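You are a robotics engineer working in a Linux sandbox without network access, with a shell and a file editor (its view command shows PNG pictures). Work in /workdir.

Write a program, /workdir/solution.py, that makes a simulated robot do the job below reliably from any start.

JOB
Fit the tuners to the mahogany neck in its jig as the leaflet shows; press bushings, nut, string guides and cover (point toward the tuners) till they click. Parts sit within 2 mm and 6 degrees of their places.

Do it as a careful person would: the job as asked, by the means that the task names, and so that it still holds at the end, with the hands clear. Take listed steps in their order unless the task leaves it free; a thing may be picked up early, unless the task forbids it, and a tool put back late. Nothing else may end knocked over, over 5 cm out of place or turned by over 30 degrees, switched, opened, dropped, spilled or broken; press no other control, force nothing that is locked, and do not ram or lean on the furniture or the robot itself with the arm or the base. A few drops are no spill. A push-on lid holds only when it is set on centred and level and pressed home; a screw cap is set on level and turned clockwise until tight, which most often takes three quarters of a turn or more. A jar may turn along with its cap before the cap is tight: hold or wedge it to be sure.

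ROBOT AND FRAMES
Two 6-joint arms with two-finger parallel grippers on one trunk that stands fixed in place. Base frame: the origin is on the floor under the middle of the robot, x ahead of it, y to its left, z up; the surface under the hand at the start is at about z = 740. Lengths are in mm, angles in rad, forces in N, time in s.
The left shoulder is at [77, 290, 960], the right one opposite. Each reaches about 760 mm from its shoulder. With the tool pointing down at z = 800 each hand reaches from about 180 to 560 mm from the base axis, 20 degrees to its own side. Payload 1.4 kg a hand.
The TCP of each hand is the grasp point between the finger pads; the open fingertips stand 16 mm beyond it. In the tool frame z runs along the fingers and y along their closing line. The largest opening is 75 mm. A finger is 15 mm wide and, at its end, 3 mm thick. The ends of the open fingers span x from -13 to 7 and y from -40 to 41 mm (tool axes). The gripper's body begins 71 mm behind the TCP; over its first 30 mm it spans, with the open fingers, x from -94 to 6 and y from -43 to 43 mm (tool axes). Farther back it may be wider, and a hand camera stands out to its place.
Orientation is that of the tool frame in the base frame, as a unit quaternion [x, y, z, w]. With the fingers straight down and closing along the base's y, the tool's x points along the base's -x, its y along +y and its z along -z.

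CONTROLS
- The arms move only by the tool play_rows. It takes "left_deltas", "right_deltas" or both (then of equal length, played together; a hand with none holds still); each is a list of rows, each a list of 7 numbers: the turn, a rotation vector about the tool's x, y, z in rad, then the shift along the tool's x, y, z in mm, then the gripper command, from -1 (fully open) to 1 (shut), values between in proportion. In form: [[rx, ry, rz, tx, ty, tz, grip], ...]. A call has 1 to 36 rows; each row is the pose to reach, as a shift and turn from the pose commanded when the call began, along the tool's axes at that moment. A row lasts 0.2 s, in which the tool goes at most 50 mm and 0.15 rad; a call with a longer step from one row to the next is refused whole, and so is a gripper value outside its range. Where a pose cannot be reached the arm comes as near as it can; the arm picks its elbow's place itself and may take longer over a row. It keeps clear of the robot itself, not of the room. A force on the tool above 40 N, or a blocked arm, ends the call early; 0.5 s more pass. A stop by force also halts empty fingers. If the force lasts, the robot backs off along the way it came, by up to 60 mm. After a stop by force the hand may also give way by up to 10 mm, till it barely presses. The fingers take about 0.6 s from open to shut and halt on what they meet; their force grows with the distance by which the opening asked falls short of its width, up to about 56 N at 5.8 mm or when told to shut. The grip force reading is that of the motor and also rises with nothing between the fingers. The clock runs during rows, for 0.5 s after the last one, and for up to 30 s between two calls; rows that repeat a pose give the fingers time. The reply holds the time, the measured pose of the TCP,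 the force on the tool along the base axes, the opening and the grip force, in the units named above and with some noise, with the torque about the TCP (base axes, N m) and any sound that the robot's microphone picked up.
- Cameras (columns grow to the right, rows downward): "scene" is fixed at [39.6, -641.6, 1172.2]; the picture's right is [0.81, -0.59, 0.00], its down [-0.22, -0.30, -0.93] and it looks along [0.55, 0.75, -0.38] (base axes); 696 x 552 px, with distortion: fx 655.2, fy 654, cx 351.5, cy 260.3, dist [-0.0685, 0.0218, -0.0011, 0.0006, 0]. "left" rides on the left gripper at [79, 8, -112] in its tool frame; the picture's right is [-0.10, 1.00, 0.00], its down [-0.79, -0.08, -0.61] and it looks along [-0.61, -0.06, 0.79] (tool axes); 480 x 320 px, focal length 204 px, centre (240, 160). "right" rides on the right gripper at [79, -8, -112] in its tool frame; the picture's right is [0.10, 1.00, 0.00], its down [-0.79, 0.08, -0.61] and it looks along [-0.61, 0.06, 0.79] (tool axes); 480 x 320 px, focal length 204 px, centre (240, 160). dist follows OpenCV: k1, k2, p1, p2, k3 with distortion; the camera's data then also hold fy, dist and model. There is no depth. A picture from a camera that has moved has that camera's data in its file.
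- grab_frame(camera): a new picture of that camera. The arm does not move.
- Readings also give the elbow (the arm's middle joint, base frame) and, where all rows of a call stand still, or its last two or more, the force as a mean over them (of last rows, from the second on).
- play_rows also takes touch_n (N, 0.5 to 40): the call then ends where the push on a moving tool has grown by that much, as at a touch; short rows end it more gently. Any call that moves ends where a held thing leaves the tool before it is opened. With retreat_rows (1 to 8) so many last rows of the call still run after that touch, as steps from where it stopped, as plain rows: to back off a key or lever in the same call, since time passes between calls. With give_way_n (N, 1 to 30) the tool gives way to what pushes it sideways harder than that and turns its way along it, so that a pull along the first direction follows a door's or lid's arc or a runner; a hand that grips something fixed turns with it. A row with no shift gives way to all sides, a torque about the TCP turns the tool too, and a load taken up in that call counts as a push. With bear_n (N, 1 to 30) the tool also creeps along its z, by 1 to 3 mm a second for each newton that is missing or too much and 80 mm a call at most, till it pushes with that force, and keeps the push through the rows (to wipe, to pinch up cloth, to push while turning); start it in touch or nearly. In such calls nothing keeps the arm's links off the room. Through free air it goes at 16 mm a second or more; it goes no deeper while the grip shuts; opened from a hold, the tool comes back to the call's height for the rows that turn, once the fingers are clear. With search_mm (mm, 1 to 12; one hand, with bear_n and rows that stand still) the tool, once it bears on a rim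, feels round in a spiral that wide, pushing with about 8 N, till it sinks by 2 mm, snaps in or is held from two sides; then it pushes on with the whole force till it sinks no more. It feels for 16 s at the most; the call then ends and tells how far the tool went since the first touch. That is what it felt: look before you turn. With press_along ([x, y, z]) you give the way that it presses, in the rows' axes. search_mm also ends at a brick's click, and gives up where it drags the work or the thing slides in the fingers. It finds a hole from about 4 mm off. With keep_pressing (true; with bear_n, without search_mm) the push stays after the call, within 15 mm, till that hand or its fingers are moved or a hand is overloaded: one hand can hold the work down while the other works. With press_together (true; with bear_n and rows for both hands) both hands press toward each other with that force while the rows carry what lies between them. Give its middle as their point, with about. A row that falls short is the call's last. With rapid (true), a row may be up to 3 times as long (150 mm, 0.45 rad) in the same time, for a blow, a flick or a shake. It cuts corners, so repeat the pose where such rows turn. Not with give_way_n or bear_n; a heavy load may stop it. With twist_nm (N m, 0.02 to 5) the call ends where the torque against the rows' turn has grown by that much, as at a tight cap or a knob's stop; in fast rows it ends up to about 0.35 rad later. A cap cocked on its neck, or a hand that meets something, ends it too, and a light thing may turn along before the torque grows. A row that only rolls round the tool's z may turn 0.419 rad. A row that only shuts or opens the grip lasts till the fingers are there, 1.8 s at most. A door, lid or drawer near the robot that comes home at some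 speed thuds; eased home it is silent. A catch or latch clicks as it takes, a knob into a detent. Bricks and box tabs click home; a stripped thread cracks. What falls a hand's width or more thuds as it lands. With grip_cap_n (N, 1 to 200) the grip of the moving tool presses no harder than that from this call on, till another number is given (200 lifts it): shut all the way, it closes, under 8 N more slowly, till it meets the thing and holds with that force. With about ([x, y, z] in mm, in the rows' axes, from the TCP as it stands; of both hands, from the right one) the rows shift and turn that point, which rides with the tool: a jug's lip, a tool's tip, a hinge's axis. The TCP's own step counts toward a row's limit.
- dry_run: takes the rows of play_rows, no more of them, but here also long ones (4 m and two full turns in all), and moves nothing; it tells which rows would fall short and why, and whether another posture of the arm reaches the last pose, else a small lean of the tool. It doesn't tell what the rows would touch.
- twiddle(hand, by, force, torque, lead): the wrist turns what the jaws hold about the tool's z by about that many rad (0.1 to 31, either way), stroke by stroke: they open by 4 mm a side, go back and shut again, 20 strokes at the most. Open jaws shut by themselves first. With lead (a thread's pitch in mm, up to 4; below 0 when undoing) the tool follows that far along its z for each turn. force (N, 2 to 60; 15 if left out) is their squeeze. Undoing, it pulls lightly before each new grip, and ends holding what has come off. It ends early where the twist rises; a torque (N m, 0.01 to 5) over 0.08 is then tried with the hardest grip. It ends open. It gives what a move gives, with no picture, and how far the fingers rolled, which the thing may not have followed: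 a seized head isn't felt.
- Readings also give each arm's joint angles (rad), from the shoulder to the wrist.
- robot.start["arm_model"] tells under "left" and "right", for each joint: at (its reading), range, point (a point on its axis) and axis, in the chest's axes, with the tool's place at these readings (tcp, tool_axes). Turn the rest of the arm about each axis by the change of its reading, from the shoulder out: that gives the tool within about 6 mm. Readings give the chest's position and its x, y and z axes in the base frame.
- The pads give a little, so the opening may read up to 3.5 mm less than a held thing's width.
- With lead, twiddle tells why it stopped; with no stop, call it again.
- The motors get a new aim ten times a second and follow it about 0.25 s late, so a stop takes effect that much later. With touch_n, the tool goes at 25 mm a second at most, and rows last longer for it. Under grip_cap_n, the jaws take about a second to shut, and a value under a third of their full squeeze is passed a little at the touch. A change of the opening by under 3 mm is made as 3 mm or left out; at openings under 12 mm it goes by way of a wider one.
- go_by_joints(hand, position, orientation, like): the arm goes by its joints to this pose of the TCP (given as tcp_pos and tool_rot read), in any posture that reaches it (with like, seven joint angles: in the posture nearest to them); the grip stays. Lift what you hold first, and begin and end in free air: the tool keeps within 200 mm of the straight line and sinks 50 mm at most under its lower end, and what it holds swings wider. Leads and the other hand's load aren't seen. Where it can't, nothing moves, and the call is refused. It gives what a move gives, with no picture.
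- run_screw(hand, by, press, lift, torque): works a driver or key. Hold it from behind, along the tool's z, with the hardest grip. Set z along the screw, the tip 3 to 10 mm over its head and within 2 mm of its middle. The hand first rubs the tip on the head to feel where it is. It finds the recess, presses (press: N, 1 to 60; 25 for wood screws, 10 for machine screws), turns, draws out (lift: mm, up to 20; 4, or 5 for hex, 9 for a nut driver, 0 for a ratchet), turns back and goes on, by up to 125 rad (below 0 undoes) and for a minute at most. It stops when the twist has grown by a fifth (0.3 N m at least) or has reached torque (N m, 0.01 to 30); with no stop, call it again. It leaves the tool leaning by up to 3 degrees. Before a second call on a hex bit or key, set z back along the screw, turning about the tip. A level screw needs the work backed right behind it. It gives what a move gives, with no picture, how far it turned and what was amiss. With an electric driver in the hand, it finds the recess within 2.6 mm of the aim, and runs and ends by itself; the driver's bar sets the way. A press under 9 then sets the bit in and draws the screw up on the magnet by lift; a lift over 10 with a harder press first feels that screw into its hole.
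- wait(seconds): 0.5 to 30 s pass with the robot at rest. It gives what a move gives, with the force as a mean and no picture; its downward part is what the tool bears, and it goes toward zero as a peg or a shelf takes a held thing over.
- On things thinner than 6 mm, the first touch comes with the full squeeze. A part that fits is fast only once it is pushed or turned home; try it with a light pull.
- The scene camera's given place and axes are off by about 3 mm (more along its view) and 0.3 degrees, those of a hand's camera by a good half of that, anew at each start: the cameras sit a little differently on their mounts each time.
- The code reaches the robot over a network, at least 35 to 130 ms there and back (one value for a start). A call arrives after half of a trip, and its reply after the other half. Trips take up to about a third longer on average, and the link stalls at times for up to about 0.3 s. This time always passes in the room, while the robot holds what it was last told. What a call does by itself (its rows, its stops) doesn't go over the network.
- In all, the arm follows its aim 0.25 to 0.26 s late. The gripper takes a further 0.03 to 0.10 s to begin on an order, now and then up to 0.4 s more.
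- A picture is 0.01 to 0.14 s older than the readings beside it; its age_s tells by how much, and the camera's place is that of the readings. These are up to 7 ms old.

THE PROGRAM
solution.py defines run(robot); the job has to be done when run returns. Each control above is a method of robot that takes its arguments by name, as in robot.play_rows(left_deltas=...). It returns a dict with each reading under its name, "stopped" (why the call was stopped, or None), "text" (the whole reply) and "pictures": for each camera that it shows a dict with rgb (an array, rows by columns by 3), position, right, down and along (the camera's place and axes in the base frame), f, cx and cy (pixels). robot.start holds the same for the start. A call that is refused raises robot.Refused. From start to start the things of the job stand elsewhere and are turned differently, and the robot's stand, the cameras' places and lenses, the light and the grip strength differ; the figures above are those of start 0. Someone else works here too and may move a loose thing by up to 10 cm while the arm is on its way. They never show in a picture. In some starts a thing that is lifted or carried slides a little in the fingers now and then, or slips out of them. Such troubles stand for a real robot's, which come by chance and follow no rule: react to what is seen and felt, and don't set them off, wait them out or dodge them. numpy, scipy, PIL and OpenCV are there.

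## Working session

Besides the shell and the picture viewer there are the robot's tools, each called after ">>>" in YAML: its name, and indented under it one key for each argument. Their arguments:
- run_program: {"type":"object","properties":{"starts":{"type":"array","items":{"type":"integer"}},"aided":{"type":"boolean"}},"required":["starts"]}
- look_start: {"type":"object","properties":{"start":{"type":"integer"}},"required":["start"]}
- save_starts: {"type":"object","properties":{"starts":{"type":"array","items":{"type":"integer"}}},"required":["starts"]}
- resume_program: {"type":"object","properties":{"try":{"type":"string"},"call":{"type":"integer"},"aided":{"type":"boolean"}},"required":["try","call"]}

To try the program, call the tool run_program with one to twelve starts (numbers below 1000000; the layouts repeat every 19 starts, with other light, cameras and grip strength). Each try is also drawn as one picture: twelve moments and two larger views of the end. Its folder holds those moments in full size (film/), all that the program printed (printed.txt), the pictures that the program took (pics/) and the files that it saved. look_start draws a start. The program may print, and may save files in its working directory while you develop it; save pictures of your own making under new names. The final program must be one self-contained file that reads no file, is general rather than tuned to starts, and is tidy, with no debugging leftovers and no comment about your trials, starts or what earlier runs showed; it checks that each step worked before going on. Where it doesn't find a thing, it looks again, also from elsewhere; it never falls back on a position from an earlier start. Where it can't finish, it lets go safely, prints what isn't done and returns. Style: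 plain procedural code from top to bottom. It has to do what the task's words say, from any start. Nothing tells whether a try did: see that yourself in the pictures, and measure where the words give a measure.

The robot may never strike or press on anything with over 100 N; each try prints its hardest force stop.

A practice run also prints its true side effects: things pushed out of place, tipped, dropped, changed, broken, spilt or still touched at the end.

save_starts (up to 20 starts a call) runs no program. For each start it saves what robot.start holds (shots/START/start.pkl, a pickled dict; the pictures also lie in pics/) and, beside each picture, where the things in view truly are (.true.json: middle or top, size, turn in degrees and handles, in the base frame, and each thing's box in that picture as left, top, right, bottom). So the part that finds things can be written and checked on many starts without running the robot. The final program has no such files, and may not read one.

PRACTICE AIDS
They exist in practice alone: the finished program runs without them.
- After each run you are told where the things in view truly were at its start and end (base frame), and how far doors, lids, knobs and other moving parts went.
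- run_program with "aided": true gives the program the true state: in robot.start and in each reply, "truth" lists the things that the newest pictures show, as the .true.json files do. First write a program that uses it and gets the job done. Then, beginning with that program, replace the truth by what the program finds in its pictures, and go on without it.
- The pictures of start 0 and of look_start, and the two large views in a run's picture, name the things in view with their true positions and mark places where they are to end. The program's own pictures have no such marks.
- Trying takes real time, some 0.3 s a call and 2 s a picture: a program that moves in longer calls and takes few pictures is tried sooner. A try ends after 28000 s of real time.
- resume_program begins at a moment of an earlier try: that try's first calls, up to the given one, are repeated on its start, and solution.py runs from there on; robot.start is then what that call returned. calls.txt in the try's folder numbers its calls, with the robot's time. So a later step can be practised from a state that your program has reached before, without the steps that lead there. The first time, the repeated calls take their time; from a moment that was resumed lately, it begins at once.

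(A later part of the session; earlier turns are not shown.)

```bash
cd /workdir && ls -la src/ && wc src/*.py && cat src/a_base.py src/b_views.py src/c_bench.py
```

```text
total 140
drwxr-xr-x 2 agent agent  4096 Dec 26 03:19 .
drwxr-xr-x 9 agent agent  4096 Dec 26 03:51 ..
-rw-r--r-- 1 agent agent  9281 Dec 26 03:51 a_base.py
-rw-r--r-- 1 agent agent  6554 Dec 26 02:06 b_views.py
-rw-r--r-- 1 agent agent 10521 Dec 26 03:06 c_bench.py
-rw-r--r-- 1 agent agent 26483 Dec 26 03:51 d_parts.py
-rw-r--r-- 1 agent agent 13819 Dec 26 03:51 e_motion.py
-rw-r--r-- 1 agent agent  6177 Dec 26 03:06 f_survey.py
-rw-r--r-- 1 agent agent 13336 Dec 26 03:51 g_plan.py
-rw-r--r-- 1 agent agent 11614 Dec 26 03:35 h_handle.py
-rw-r--r-- 1 agent agent   759 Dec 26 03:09 i_job.py
-rw-r--r-- 1 agent agent  4237 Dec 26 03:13 j_neck.py
-rw-r--r-- 1 agent agent  3689 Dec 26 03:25 k_fit.py
-rw-r--r-- 1 agent agent   807 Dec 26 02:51 z_run.py
   210   1191   9281 src/a_base.py
   118    832   6554 src/b_views.py
   195   1482  10521 src/c_bench.py
   454   3330  26483 src/d_parts.py
   282   1790  13819 src/e_motion.py
   129    783   6177 src/f_survey.py
   247   1790  13336 src/g_plan.py
   246   1426  11614 src/h_handle.py
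    22     94    759 src/i_job.py
    80    508   4237 src/j_neck.py
    75    467   3689 src/k_fit.py
    26     77    807 src/z_run.py
  2084  13770 107277 total
"""Fits tuners, neck, bushings, nut, cover and string guides as the leaflet shows.

Lengths are in mm and angles in rad. Poses are 4 x 4 matrices in the bench frame: the origin lies
on the floor under the middle of the blue nest, y runs along the jig toward the heel, z is up.
"""
import cv2
import numpy as np
from scipy.spatial.transform import Rotation


class Record:
    """A bundle of named values."""

    def __init__(self, **values):
        vars(self).update(values)


S = Record()  # all that the program knows about the robot and the bench
HANDS = ("left", "right")
SIDE = {"left": 1.0, "right": -1.0}
X, Y, Z = np.eye(3)
DEG = np.pi / 180


class Setback(Exception):
    """A step did not work out and has to be tried afresh."""


# ---------------------------------------------------------------- geometry

def turn(vector):
    return Rotation.from_rotvec(vector).as_matrix()


def turn_of(matrix):
    return Rotation.from_matrix(matrix[..., :3, :3]).as_rotvec()


def pose(rotation=np.eye(3), position=(0, 0, 0)):
    rotation, position = np.asarray(rotation, float), np.asarray(position, float)
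    result = np.zeros(np.broadcast_shapes(rotation.shape[:-2], position.shape[:-1]) + (4, 4))
    result[..., :3, :3], result[..., :3, 3], result[..., 3, 3] = rotation, position, 1
    return result


def inverse(frame):
    return np.linalg.inv(frame)


def apply(frame, points):
    return points @ np.swapaxes(frame[..., :3, :3], -1, -2) + frame[..., None, :3, 3]


def shifted(frame, shift):
    return pose(frame[..., :3, :3], frame[..., :3, 3] + shift)


def twisted(frame, twist, centre=None):
    """The frame turned by twist[:3] about the centre and shifted by twist[3:]."""
    centre = frame[:3, 3] if centre is None else centre
    rotation = turn(twist[:3])
    return pose(rotation @ frame[:3, :3], rotation @ (frame[:3, 3] - centre) + centre + twist[3:])


def twist_between(start, end):
    return np.r_[turn_of(end[:3, :3] @ start[:3, :3].T), end[:3, 3] - start[:3, 3]]


def length(vectors):
    return np.sqrt(np.sum(np.square(vectors), axis=-1))


def unit(vectors):
    return vectors / (length(vectors)[..., None] + 1e-12)


def pointing_down(yaw=0.0, pitch=0.0, roll=0.0):
    """Tool orientation; a positive pitch swings the fingers away from the hand's camera."""
    return turn(Z * yaw) @ turn(-Y * pitch) @ turn(X * roll) @ np.diag([-1.0, 1, -1])


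# ---------------------------------------------------------------- arm model

JOINTS = [0, 1, 3, 4, 5, 6]
LOWER = np.array([-2.583, -1.536, 0.035, -1.536, 0.035, -2.059])
UPPER = np.array([3.019, 2.059, 3.054, 1.536, 3.107, 2.059])
WRIST = np.array([-43.0, 0, -167])
UPPER_ARM, FOREARM, WRIST_LINK, ELBOW_BEND = 264.0, 252.2, 73.5, 0.2402


def joint_angles(hand, tool):
    """Inverse kinematics for tool poses in the base frame; NaN where out of reach."""
    side, rotation = SIDE[hand], tool[..., :3, :3]
    wrist = tool[..., :3, 3] + rotation @ WRIST - [60, 300 * side, 960]
    azimuth = np.arctan2(wrist[..., 1], wrist[..., 0])
    out = np.stack([np.cos(azimuth), np.sin(azimuth), 0 * azimuth], -1)
    across = np.stack([-out[..., 1], out[..., 0], 0 * azimuth], -1)
    fingers = rotation[..., 2]
    dip = np.arctan2(np.sum(fingers * out, -1), fingers[..., 2]) % (2 * np.pi)
    swing = np.pi / 2 + side * np.arcsin(np.clip(np.sum(fingers * across, -1), -1, 1))
    axis = -np.cos(dip)[..., None] * out + np.sin(dip)[..., None] * Z
    roll = np.arctan2(np.sum(axis * rotation[..., 1], -1), -np.sum(axis * rotation[..., 0], -1))
    radius = np.hypot(wrist[..., 0], wrist[..., 1]) - 20 - WRIST_LINK * np.sin(dip)
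    height = wrist[..., 2] - WRIST_LINK * np.cos(dip)
    cosine = (radius**2 + height**2 - UPPER_ARM**2 - FOREARM**2) / (2 * UPPER_ARM * FOREARM)
    bend = np.arccos(np.where(abs(cosine) < 1, cosine, np.nan))
    lift = np.arctan2(radius, height) - np.arctan2(FOREARM * np.sin(bend), UPPER_ARM + FOREARM * np.cos(bend))
    elbow = bend + ELBOW_BEND
    return np.stack([-side * azimuth, lift, elbow, dip - lift - elbow, swing, -side * roll], -1)


def joint_axes(hand, angles):
    """The axis of each joint, a point on each axis, and the tool's pose, in the base frame."""
    model, frame = S.arm[hand].model, np.eye(4)
    axes, points = unit(np.array(model["axis"])[JOINTS]), np.array(model["point"])[JOINTS] + 960 * Z
    for k, rotation in enumerate(turn(axes * (angles - np.array(model["at"])[JOINTS])[:, None])):
        step = pose(rotation, points[k] - rotation @ points[k])
        axes[k], points[k] = frame[:3, :3] @ axes[k], frame[:3, :3] @ points[k] + frame[:3, 3]
        frame = frame @ step
    rest = pose(turn(turn_of(np.transpose(model["tool_axes"]))), model["tcp"] + 960 * Z)
    return axes, points, frame @ rest


# The readings differ from the truth by joint offsets, sag, backlash, the camera's mount, the arm's
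# foot and a remainder that changes with posture. A Kalman filter holds these for both arms, along
# with the errors in the poses of the bodies whose edges serve as landmarks.
REMAINDER = np.array([0.002] * 3 + [0.45] * 3)
ARM_MEAN = np.r_[np.zeros(6), [0.0007, 0.001, 0.009, 0.017], [-0.0026] + [-0.0007] * 5, np.zeros(6),
                 [0, -0.012, 0, 0, 0, 0], np.zeros(6)]
ARM_SPREAD = np.r_[[0.012] * 3 + [0.04] * 3, [0.001, 0.001, 0.006, 0.01], [0.001] * 6,
                   [0.004] * 3 + [2.0] * 3, [0.008] * 3 + [6.0] * 3, REMAINDER]
ARM_STATE = {"left": slice(0, 34), "right": slice(34, 68)}
BODY_STATE = {"strip": slice(68, 74), "board": slice(74, 80), "neck": slice(80, 86), "jig": slice(86, 92)}
STATE_SIZE = 92


def error_modes(hand, reading, angles, slack):
    """How each of the arm's errors turns and shifts the tool, as twists about the read TCP."""
    axes, points, _ = joint_axes(hand, angles)
    rotation, centre = reading[:3, :3], reading[:3, 3]
    joints = np.c_[axes, np.cross(axes, centre - points)].T
    wrist = centre + rotation @ WRIST
    places = np.array([(points[1] + points[2]) / 2, (points[2] + points[3]) / 2, (points[3] + wrist) / 2,
                       wrist + 20 * rotation[:, 2], centre + rotation @ [-35, 0, -90]])
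    weights = -9.81e-3 * np.outer([1.2, 1.0, 0.45, 0.4, 0.7], Z)
    torques = [np.cross(places[k - 1:] - points[k], weights[k - 1:]).sum(0) @ axes[k] for k in range(1, 5)]
    foot = np.eye(6)
    foot[3:, :3] = np.cross(np.eye(3), centre - points[0]).T
    return np.c_[joints, joints[:, 1:5] * torques, joints * slack, np.kron(np.eye(2), rotation), foot, np.eye(6)]


def true_camera(hand, reading, angles, slack):
    """Where the hand's camera is in the bench frame when the arm reads like this."""
    twist = error_modes(hand, reading, angles, slack) @ S.state[ARM_STATE[hand]]
    return shifted(twisted(reading @ S.arm[hand].mount, twist, reading[:3, 3]), -S.origin)


def tool_pose(hand):
    arm = S.arm[hand]
    return true_camera(hand, arm.reading, arm.angles, arm.slack) @ arm.tool_in_camera


def reading_for(hand, tool):
    """What the arm has to read for its tool to be truly at this pose."""
    arm, reading = S.arm[hand], shifted(tool, S.origin)
    for _ in range(3):
        angles = joint_angles(hand, reading)
        angles = np.where(np.isnan(angles), arm.angles, angles)
        slack = np.clip(arm.slack + (angles - arm.angles) / 0.003, -1, 1)
        reading = reading @ inverse(true_camera(hand, reading, angles, slack) @ arm.tool_in_camera) @ tool
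    return reading


def loosen(hand, amount):
    """Forgets this share of the remainder in the arm's error."""
    part = slice(ARM_STATE[hand].stop - 6, ARM_STATE[hand].stop)
    keep = np.sqrt(max(1 - amount, 0))
    S.state[part] *= keep
    S.spread[part] *= keep
    S.spread[:, part] *= keep
    S.spread[part, part] += np.diag(amount * REMAINDER**2)


def take_readings(reply):
    for hand, arm in S.arm.items():
        angles = np.array(reply[hand + "_joint angles"])[JOINTS]
        change = angles - arm.angles
        arm.slack = np.clip(arm.slack + np.where(abs(change) > 0.0015, change, 0) / 0.003, -1, 1)
        if abs(change).max() > 0.0015:
            loosen(hand, 1 - 0.93 * np.exp(-length(change) / 0.3))
        arm.angles = angles
        arm.reading = pose(Rotation.from_quat(reply[hand + "_tool_rot"]).as_matrix(), reply[hand + "_tcp_pos"])
        arm.width = reply[hand + "_grip_width"]
        arm.force = np.array(reply[hand + "_ft_force"])
    S.reply = reply


def begin(robot):
    S.robot, S.arm, S.active, S.origin = robot, {}, None, np.array([440.0, -70, 0])
    S.state = np.r_[ARM_MEAN, ARM_MEAN, np.zeros(24)]
    S.spread = np.diag(np.r_[ARM_SPREAD, ARM_SPREAD, np.ones(24)] ** 2)
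    S.body, S.clicks = {}, 0
    for hand in HANDS:
        side = SIDE[hand]
        along, right = np.array([-0.609, -0.061 * side, 0.791]), np.array([-0.0998 * side, 0.995, 0])
        mount = pose(turn(turn_of(np.c_[right, np.cross(along, right), along])), [79, 8 * side, -112])
        S.arm[hand] = Record(model=robot.start["arm_model"][hand], mount=mount, tool_in_camera=inverse(mount),
                             angles=np.array(robot.start[hand + "_joint angles"])[JOINTS], slack=np.zeros(6),
                             lag=np.zeros(6), windup=np.zeros(6), load=0.0, grip=-1.0, held=None, mat=None, pictures=0)
    take_readings(robot.start)


# ---------------------------------------------------------------- pictures

FOCAL, CENTRE, PICTURE = 204.0, np.array([239.5, 159.5]), (320, 480)

# One finger in the tool frame, with y counted from its inner face: the outline that the camera
# sees, and its cross sections as (z, least x, greatest x, thickness).
FINGER_OUTLINE = np.array([[5.95, 18.35, -37.6], [5.83, 7.42, -11.29], [5.59, 2.69, 16.1], [5.82, 0, 15.15],
                           [-4.89, 0, 15.77], [-18.24, 0, 0.51], [-32.94, 0, -23.04]])
FINGER_SECTIONS = np.array([[16, -5, 6, 2.8], [0, -17, 6, 5.5], [-11, -28, 6, 7.4], [-30, -50, 6, 15],
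                            [-45, -80, 6, 21], [-60, -94, 6, 24], [-72, -94, 6, 24]])
GRIPPER_BODY = np.array([[135, 222], [200, 216], [280, 216], [345, 222], [385, 240], [385, 320], [95, 320], [95, 240]])


def project(camera, points):
    """Pixel positions and depths of points."""
    local = (points - camera[:3, 3]) @ camera[:3, :3]
    return local[..., :2] * (FOCAL / np.maximum(local[..., 2:], 1)) + CENTRE, local[..., 2]


def rays(camera, pixels):
    local = np.concatenate([(pixels - CENTRE) / FOCAL, np.ones_like(pixels[..., :1])], -1)
    return unit(local @ camera[:3, :3].T)


def on_level(camera, pixels, height):
    """Where the rays through these pixels meet a level plane."""
    direction = rays(camera, np.asarray(pixels, float))
    return camera[:3, 3] + direction * ((height - camera[2, 3]) / np.minimum(direction[..., 2:], -1e-3))


def sample(image, pixels, how=cv2.INTER_LINEAR):
    flat = pixels.reshape(-1, 2).astype(np.float32)
    grid = np.zeros((len(flat) // 2048 + 1, min(len(flat) + 1, 2048), 2), np.float32)
    grid.reshape(-1, 2)[:len(flat)] = flat
    values = cv2.remap(image, grid, None, how, borderMode=cv2.BORDER_REPLICATE)
    return values.reshape((-1,) + image.shape[2:])[:len(flat)].reshape(pixels.shape[:-1] + image.shape[2:])


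def edge_geometry(camera, points, tangents):
    """Pixels of edge points, the edge's normals there, and the pixels per mm across the edge."""
    pixels, depth = project(camera, points)
    offset = (pixels - CENTRE) / FOCAL
    local = tangents @ camera[:3, :3]
    along = unit(local[..., :2] - offset * local[..., 2:])
    normals = np.stack([-along[..., 1], along[..., 0]], -1)
    gain = np.concatenate([normals, -np.sum(normals * offset, -1, keepdims=True)], -1) @ camera[:3, :3].T
    return pixels, normals, gain * (FOCAL / np.maximum(depth, 1))[..., None], depth


def best_peaks(strength, merit, steps):
    """For each row, the place of the peak in strength that has most merit, and that merit."""
    peak = np.zeros(strength.shape, bool)
    peak[:, 1:-1] = (strength[:, 1:-1] >= strength[:, :-2]) & (strength[:, 1:-1] > strength[:, 2:])
    merit = np.where(peak, merit, 0)
    rows, index = np.arange(len(merit)), np.clip(merit.argmax(1), 1, len(steps) - 2)
    before, top, after = (strength[rows, index + k] for k in (-1, 0, 1))
    between = np.clip((before - after) / np.minimum(before - 2 * top + after, -1e-6), -1, 1)
    return steps[index] + between * (steps[1] - steps[0]) / 2, merit[rows, index]


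def gripper_mask(hand):
    arm, mask = S.arm[hand], np.zeros(PICTURE, np.uint8)
    corners = np.array([[[x, y, z] for x in (low, high) for y in (0, thick)] for z, low, high, thick in FINGER_SECTIONS])
    for side in (1, -1):
        pixels = project(inverse(arm.tool_in_camera), (corners + Y * arm.width / 2) * [1, side, 1])[0]
        for k in range(len(pixels) - 1):
            hull = cv2.convexHull(np.round(pixels[k:k + 2].reshape(-1, 2) * 16).astype(np.int32))
            cv2.fillConvexPoly(mask, hull, 1, shift=4)
    cv2.fillPoly(mask, [GRIPPER_BODY], 1)
    mask = cv2.dilate(mask, cv2.getStructuringElement(cv2.MORPH_ELLIPSE, (5, 5)))
    mask[[0, -1]] = mask[:, [0, -1]] = 1
    return mask


def snap(hand):
    """A picture from a hand's camera, with colours as log ratios against the green mat."""
    arm, picture = S.arm[hand], S.robot.grab_frame(camera=hand)["pictures"][hand]
    given = pose(turn(turn_of(np.c_[picture["right"], picture["down"], picture["along"]])), picture["position"])
    arm.pictures += 1
    arm.mount = twisted(arm.mount, twist_between(arm.mount, inverse(arm.reading) @ given) / arm.pictures)
    arm.reading = given @ inverse(arm.mount)
    rgb = picture["rgb"].astype(np.float32)
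    logs = np.log(rgb + 2)
    tone = np.dstack([logs[..., 0] - logs[..., 1], logs[..., 2] - logs[..., 1], logs[..., 1]])
    green = (tone[..., 0] < -0.17) & (tone[..., 1] < 0.0) & (rgb[..., 1] > 35)
    if green.sum() > 2500 or arm.mat is None:
        arm.mat = np.median(tone[green] if green.any() else tone.reshape(-1, 3), 0)
    camera = true_camera(hand, arm.reading, arm.angles, arm.slack)
    return Record(hand=hand, rgb=rgb, tone=tone - arm.mat, mat=arm.mat, mask=gripper_mask(hand), camera=camera, matches=0)


def fit_fingers(hand, shots):
    """Finds the tool's pose in the camera's frame from the fingers' outline at several openings."""
    arm, steps = S.arm[hand], np.arange(-8, 8.1, 0.5)
    points, tangents = np.concatenate([
        [np.linspace(start, end, count + 2)[1:-1], np.tile(unit(end - start), (count, 1))]
        for start, end, count in zip(FINGER_OUTLINE, FINGER_OUTLINE[1:], (8, 8, 1, 3, 7, 5))], 1)
    prior, twist = np.diag(1 / np.array([0.002] * 3 + [1.6] * 3) ** 2), np.zeros(6)
    for reach in (6, 4, 2.5, 1.5, 1.5):
        camera, normal, pull, count = twisted(arm.mount, twist), prior.copy(), -prior @ twist, 0
        for view, width in shots:
            for side in (1, -1):
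                edge = (points + Y * width / 2) * [1, side, 1]
                pixels, normals, gain, _ = edge_geometry(camera, edge, tangents * [side, 1, side])
                profile = sample(view.rgb.mean(2), pixels[:, None] + normals[:, None] * steps[:, None], cv2.INTER_CUBIC)
                rise = np.roll(profile, -1, 1) - np.roll(profile, 1, 1)
                error, merit = best_peaks(rise, rise * (abs(steps) < reach), steps)
                weight = (merit > 10) / (max(reach / 5, 0.25) ** 2 + error**2)
                slopes = -np.c_[np.cross(edge - camera[:3, 3], gain), gain]
                normal += slopes.T * weight @ slopes
                pull += slopes.T @ (weight * error)
                count += np.sum((merit > 10) & (abs(error) < 0.5))
        twist += np.linalg.solve(normal, pull)
    if count < 25 * len(shots):
        raise Setback(f"the {hand} fingers don't stand out in the picture")
    arm.tool_in_camera = inverse(twisted(arm.mount, twist))


# ---------------------------------------------------------------- the bench and its landmarks

TABLE, TABLE_FRONT = 740.0, -210.0
# Slabs as (body, centre x, centre y, half width, half length, top).
SLABS = {"jig": ("jig", 0, 239.2, 52, 316.3, 754), "nest": ("jig", 0, 0, 35.8, 62.1, 765),
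         "cork": ("jig", 0, 518, 36, 26, 770), "strip": ("strip", 0, 0, 24, 260, 749),
         "board": ("board", 0, 0, 130, 75, 749)}
# Surfaces whose edges are landmarks: the colour channel that falls across the edge, the least and
# greatest tone (red, blue, brightness) just inside it, and whether only its far edges will do.
SURFACES = {"jig": (1, 0, 0, 0.25, -9, -0.1, 9, -0.03, 9, 0), "nest": (-1, 0, 1, -9, 0.35, -9, 9, 9, 9, 0),
            "cork": (1, 0, 0, 0.45, -9, -0.4, 9, 9, 9, 0), "strip": (1, 0, 0, 0.36, -9, -0.8, 9, 9, 0.45, 0),
            "board": (1, 0, 0, 0.36, -9, -0.8, 9, 9, 0.45, 0), "mahogany": (1, 0, 0, 0.6, -9, -1.1, 9, 9, 0.3, 0),
            "fret": (1, 0, 0, 0.15, -0.2, -0.3, 0.7, 0.4, 9, 0), "rosewood": (0, -1, 0, 0.2, -0.05, -1.7, 0.9, 0.6, -0.3, 1)}

# The neck's frame has its origin under the headstock, midway between the middle post holes.
HEAD_TOP, FINGERBOARD_TOP, NECK_END = 14.0, 26.0, 545.2
POSTS = [(x, y) for y in (-40, 0, 40) for x in (21, -21)]
GUIDE_HOLES = [(19, 70.2), (-19, 70.2)]
CAVITY = (4.0, 63, 85)  # half width, from, to
NUT_EDGE = 105.9
HEAD_SIDE = [(0, -72.2), (38.7, -61), (37.2, -20), (36.7, 20), (36.5, 50), (35, 62), (32.5, 73), (28.7, 83), (24, 93)]


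def outline_marks(body, surface, corners, spacing, closed=True):
    """Landmarks along a level outline that has the surface on its left, seen from above."""
    corners, rows = np.array(corners, float), []
    for start, end in zip(corners, np.roll(corners, -1, 0) if closed else corners[1:]):
        count = max(round(length(end - start) / spacing), 1)
        for share in (np.arange(count) + 0.5) / count:
            rows.append(np.r_[start + share * (end - start), unit(end - start), SURFACES[surface],
                              list(BODY_STATE).index(body)])
    return np.array(rows)


def rectangle(x, y, wide, long, height):
    return [[x + i * wide, y + j * long, height] for i, j in ((-1, -1), (1, -1), (1, 1), (-1, 1))]


def circle(x, y, radius, height, count):
    angles, reach = np.arange(count) * 2 * np.pi / count, radius / np.cos(np.pi / count)
    return np.c_[x + reach * np.cos(angles), y + reach * np.sin(angles), np.full(count, height)]


def bench_marks():
    return np.vstack([outline_marks(body, name, rectangle(*slab), 4 if name == "nest" else 6)
                      for name, (body, *slab) in SLABS.items()])


def neck_half_width(y):
    return 21.5 + (y - NUT_EDGE) * 6 / (NECK_END - NUT_EDGE)


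def neck_marks():
    side = [(x, y, HEAD_TOP) for x, y in HEAD_SIDE]
    holes = [circle(x, y, 4.8, HEAD_TOP, 12) for x, y in POSTS] + [circle(x, y, 2.25, HEAD_TOP, 8) for x, y in GUIDE_HOLES]
    holes.append(rectangle(0, (CAVITY[1] + CAVITY[2]) / 2, CAVITY[0], (CAVITY[2] - CAVITY[1]) / 2, HEAD_TOP))
    frets = NUT_EDGE + 610 * (1 - 2 ** (-np.arange(22) / 12))
    marks = [outline_marks("neck", "mahogany", [(-x, y, z) for x, y, z in side[:0:-1]] + side, 5, False)]
    marks += [outline_marks("neck", "mahogany", hole[::-1], 3) for hole in holes]
    marks += [outline_marks("neck", "fret", [(-15 * k, y - 1.3 * k, FINGERBOARD_TOP + 0.6), (15 * k, y - 1.3 * k, FINGERBOARD_TOP + 0.6)], 8, False)
              for y in frets[1:] for k in (1, -1)]
    marks += [outline_marks("neck", "fret", circle(0, frets[n - 1:n + 1].mean(), 3.5, FINGERBOARD_TOP, 8), 9) for n in (3, 5, 7, 9, 15, 17, 19)]
    marks.append(outline_marks("neck", "rosewood", [(k * neck_half_width(y), y, FINGERBOARD_TOP) for k, y in (
        (1, NUT_EDGE), (1, NECK_END), (-1, NECK_END), (-1, NUT_EDGE))], 7, False))
    return np.vstack(marks)


def expect_body(name, frame, spread):
    """Starts over with a body that is thought to lie about here."""
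    part = BODY_STATE[name]
    S.body[name], S.state[part], S.spread[part], S.spread[:, part] = frame, 0, 0, 0
    S.spread[part, part] = np.diag(np.square(spread))


def disturb(name, shift, yaw):
    """Allows that a body may have been pushed about by so much."""
    part = BODY_STATE[name]
    S.spread[part, part] += np.diag(np.square([0, 0, yaw, shift, shift, 0]))


def match_marks(view, camera, points, tangents, marks, reach):
    """Seeks each landmark across its edge; gives its error in pixels and whether it was found."""
    pixels, normals, _, _ = edge_geometry(camera, points, tangents)
    steps = np.arange(-np.ceil(reach.max()) - 3, np.ceil(reach.max()) + 3.1, 0.5)
    line = pixels[:, None] + normals[:, None] * steps[:, None]
    channel = np.sum(sample(view.rgb, line) * marks[:, None, 6:9], -1)
    tone = np.roll(sample(view.tone, line), 3, 1)
    fall = np.roll(channel, 2, 1) - np.roll(channel, -2, 1)
    good = np.all((tone > marks[:, None, 9:12]) & (tone < marks[:, None, 12:15]), -1) & (fall > 10)
    inner, outer = np.roll(channel, 3, 1), np.roll(channel, -4, 1)
    good &= (inner - outer > 0.2 * np.maximum(abs(inner), abs(outer))) & (abs(steps) <= reach[:, None])
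    good &= sample(view.mask, line, cv2.INTER_NEAREST) == 0
    error, merit = best_peaks(fall, good * fall * np.exp(-(steps / reach[:, None]) ** 2), steps)
    return error, merit > 0


def locate(view, widest=9.0):
    """Corrects the camera's pose and the filter by the landmarks in a picture.

    The landmarks that are surest come first; as they pin the pose down, the others come in reach.
    """
    arm, names = S.arm[view.hand], list(BODY_STATE)
    modes = np.zeros((30, STATE_SIZE))
    modes[:6, ARM_STATE[view.hand]] = error_modes(view.hand, arm.reading, arm.angles, arm.slack)
    modes[6:, 68:] = np.eye(24)
    prior = inverse(modes @ S.spread @ modes.T + 1e-12 * np.eye(30))
    start = true_camera(view.hand, arm.reading, arm.angles, arm.slack)
    hub = (start @ inverse(arm.mount))[:3, 3]
    twists, normal, marks = np.zeros(30), prior, S.marks
    owner = marks[:, 16].astype(int)
    for stage in range(8):
        camera = twisted(start, twists[:6], hub)
        frames = np.array([twisted(S.body[name], twists[6 + 6 * k:12 + 6 * k]) for k, name in enumerate(names)])[owner]
        points = np.einsum("nij,nj->ni", frames[:, :3, :3], marks[:, :3]) + frames[:, :3, 3]
        tangents = np.einsum("nij,nj->ni", frames[:, :3, :3], marks[:, 3:6])
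        pixels, _, gain, depth = edge_geometry(camera, points, tangents)
        slopes = np.zeros((len(marks), 30))
        slopes[:, :6] = -np.c_[np.cross(points - hub, gain), gain]
        for k in range(4):
            slopes[:, 6 + 6 * k:12 + 6 * k] = np.c_[np.cross(points - frames[:, :3, 3], gain), gain] * (owner == k)[:, None]
        doubt = np.sqrt(np.sum(slopes @ inverse(normal) * slopes, 1))
        seen = (depth > 30) & (depth < 480) & np.all((pixels > 3) & (pixels < (476, 316)), 1) & (doubt < widest)
        outward = np.cross(tangents, Z)
        seen &= (np.sum(gain * outward, 1) > 0.25) & (sample(view.mask, pixels, cv2.INTER_NEAREST) == 0)
        seen &= (marks[:, 15] == 0) | (np.sum(outward * (points - camera[:3, 3]), 1) > 0)
        if seen.sum() < 8:
            return view
        reach = np.maximum(3 * doubt[seen], max(5 - stage / 2, 2))
        error, found = match_marks(view, camera, points[seen], tangents[seen], marks[seen], reach)
        slopes, error, scale = slopes[seen][found], error[found], np.maximum(reach[found] / 6, 0.3)
        step = np.zeros(30)
        for _ in range(4):
            weight = (0.02 if stage < 4 else 0.15) / (scale**2 + (error - slopes @ step) ** 2)
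            normal = prior + slopes.T * weight @ slopes
            step = np.linalg.solve(normal, slopes.T @ (weight * error) - prior @ twists)
        twists += step
        if stage >= 4 and reach.max() < 4 and abs(slopes @ step).max(initial=0) < 0.3:
            break
    view.matches = int(np.sum(abs(error - slopes @ step) < 0.7))
    view.share = view.matches / seen.sum()
    view.surprise = twists @ prior @ twists
    if view.matches < 25:
        return view
    spreading = S.spread @ modes.T @ prior
    S.state += spreading @ twists
    S.spread -= spreading @ (inverse(prior) - inverse(normal)) @ spreading.T
    S.spread = (S.spread + S.spread.T) / 2
    for name in names:
        S.body[name], S.state[BODY_STATE[name]] = twisted(S.body[name], S.state[BODY_STATE[name]]), 0
    view.camera = true_camera(view.hand, arm.reading, arm.angles, arm.slack)
    return view


def look(hand):
    return locate(snap(hand))


def nest_in(view):
    """The middle of the blue nest in the bench frame as this view has it, or None."""
    blue = ((view.tone[..., 1] > 0.35) & (view.tone[..., 2] > -1.1) & (view.tone[..., 0] < 0.05)).astype(np.uint8)
    count, labels, stats, _ = cv2.connectedComponentsWithStats(cv2.morphologyEx(blue, cv2.MORPH_OPEN, np.ones((3, 3))))
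    if count < 2 or stats[1:, 4].max() < 150:
        return None
    points = on_level(view.camera, np.argwhere(labels == 1 + stats[1:, 4].argmax())[:, ::-1], 762)
    return np.percentile(points, [2, 98], axis=0).mean(0) * [1, 1, 0]


def anchor(view):
    """Ties this arm's errors to the nest, which the view has to show whole."""
    arm, middle = S.arm[view.hand], nest_in(view)
    if middle is None:
        raise Setback("the nest isn't in view")
    modes = np.zeros((6, STATE_SIZE))
    modes[:, ARM_STATE[view.hand]] = error_modes(view.hand, arm.reading, arm.angles, arm.slack)
    lever = middle + 762 * Z - (view.camera @ inverse(arm.mount))[:3, 3]
    sight = middle + 762 * Z - view.camera[:3, 3]
    slopes = (np.eye(3) - np.outer(sight / sight[2], Z))[:2] @ np.c_[np.cross(np.eye(3), lever).T, np.eye(3)] @ modes
    gain = S.spread @ slopes.T @ inverse(slopes @ S.spread @ slopes.T + 9 * np.eye(2))
    S.state -= gain @ middle[:2]
    S.spread -= gain @ slopes @ S.spread
    return locate(view)


def expect_bench():
    """What is known of the bench before the first look: its layout, but not quite its place."""
    S.marks = bench_marks()
    expect_body("strip", pose(position=(-129.5, 187.5, 0)), [1e-5, 1e-5, 0.02, 7, 7, 0.01])
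    expect_body("board", pose(position=(0, -187, 0)), [1e-5, 1e-5, 0.05, 8, 8, 0.01])
    expect_body("neck", pose(position=(132, 0, 0)), [1e-5] * 6)
    expect_body("jig", np.eye(4), [1e-5] * 6)
    for axis in (25, 26):
        both = np.array([axis, axis + 34])
        S.spread[np.ix_(both, both)] += 20.0**2
```

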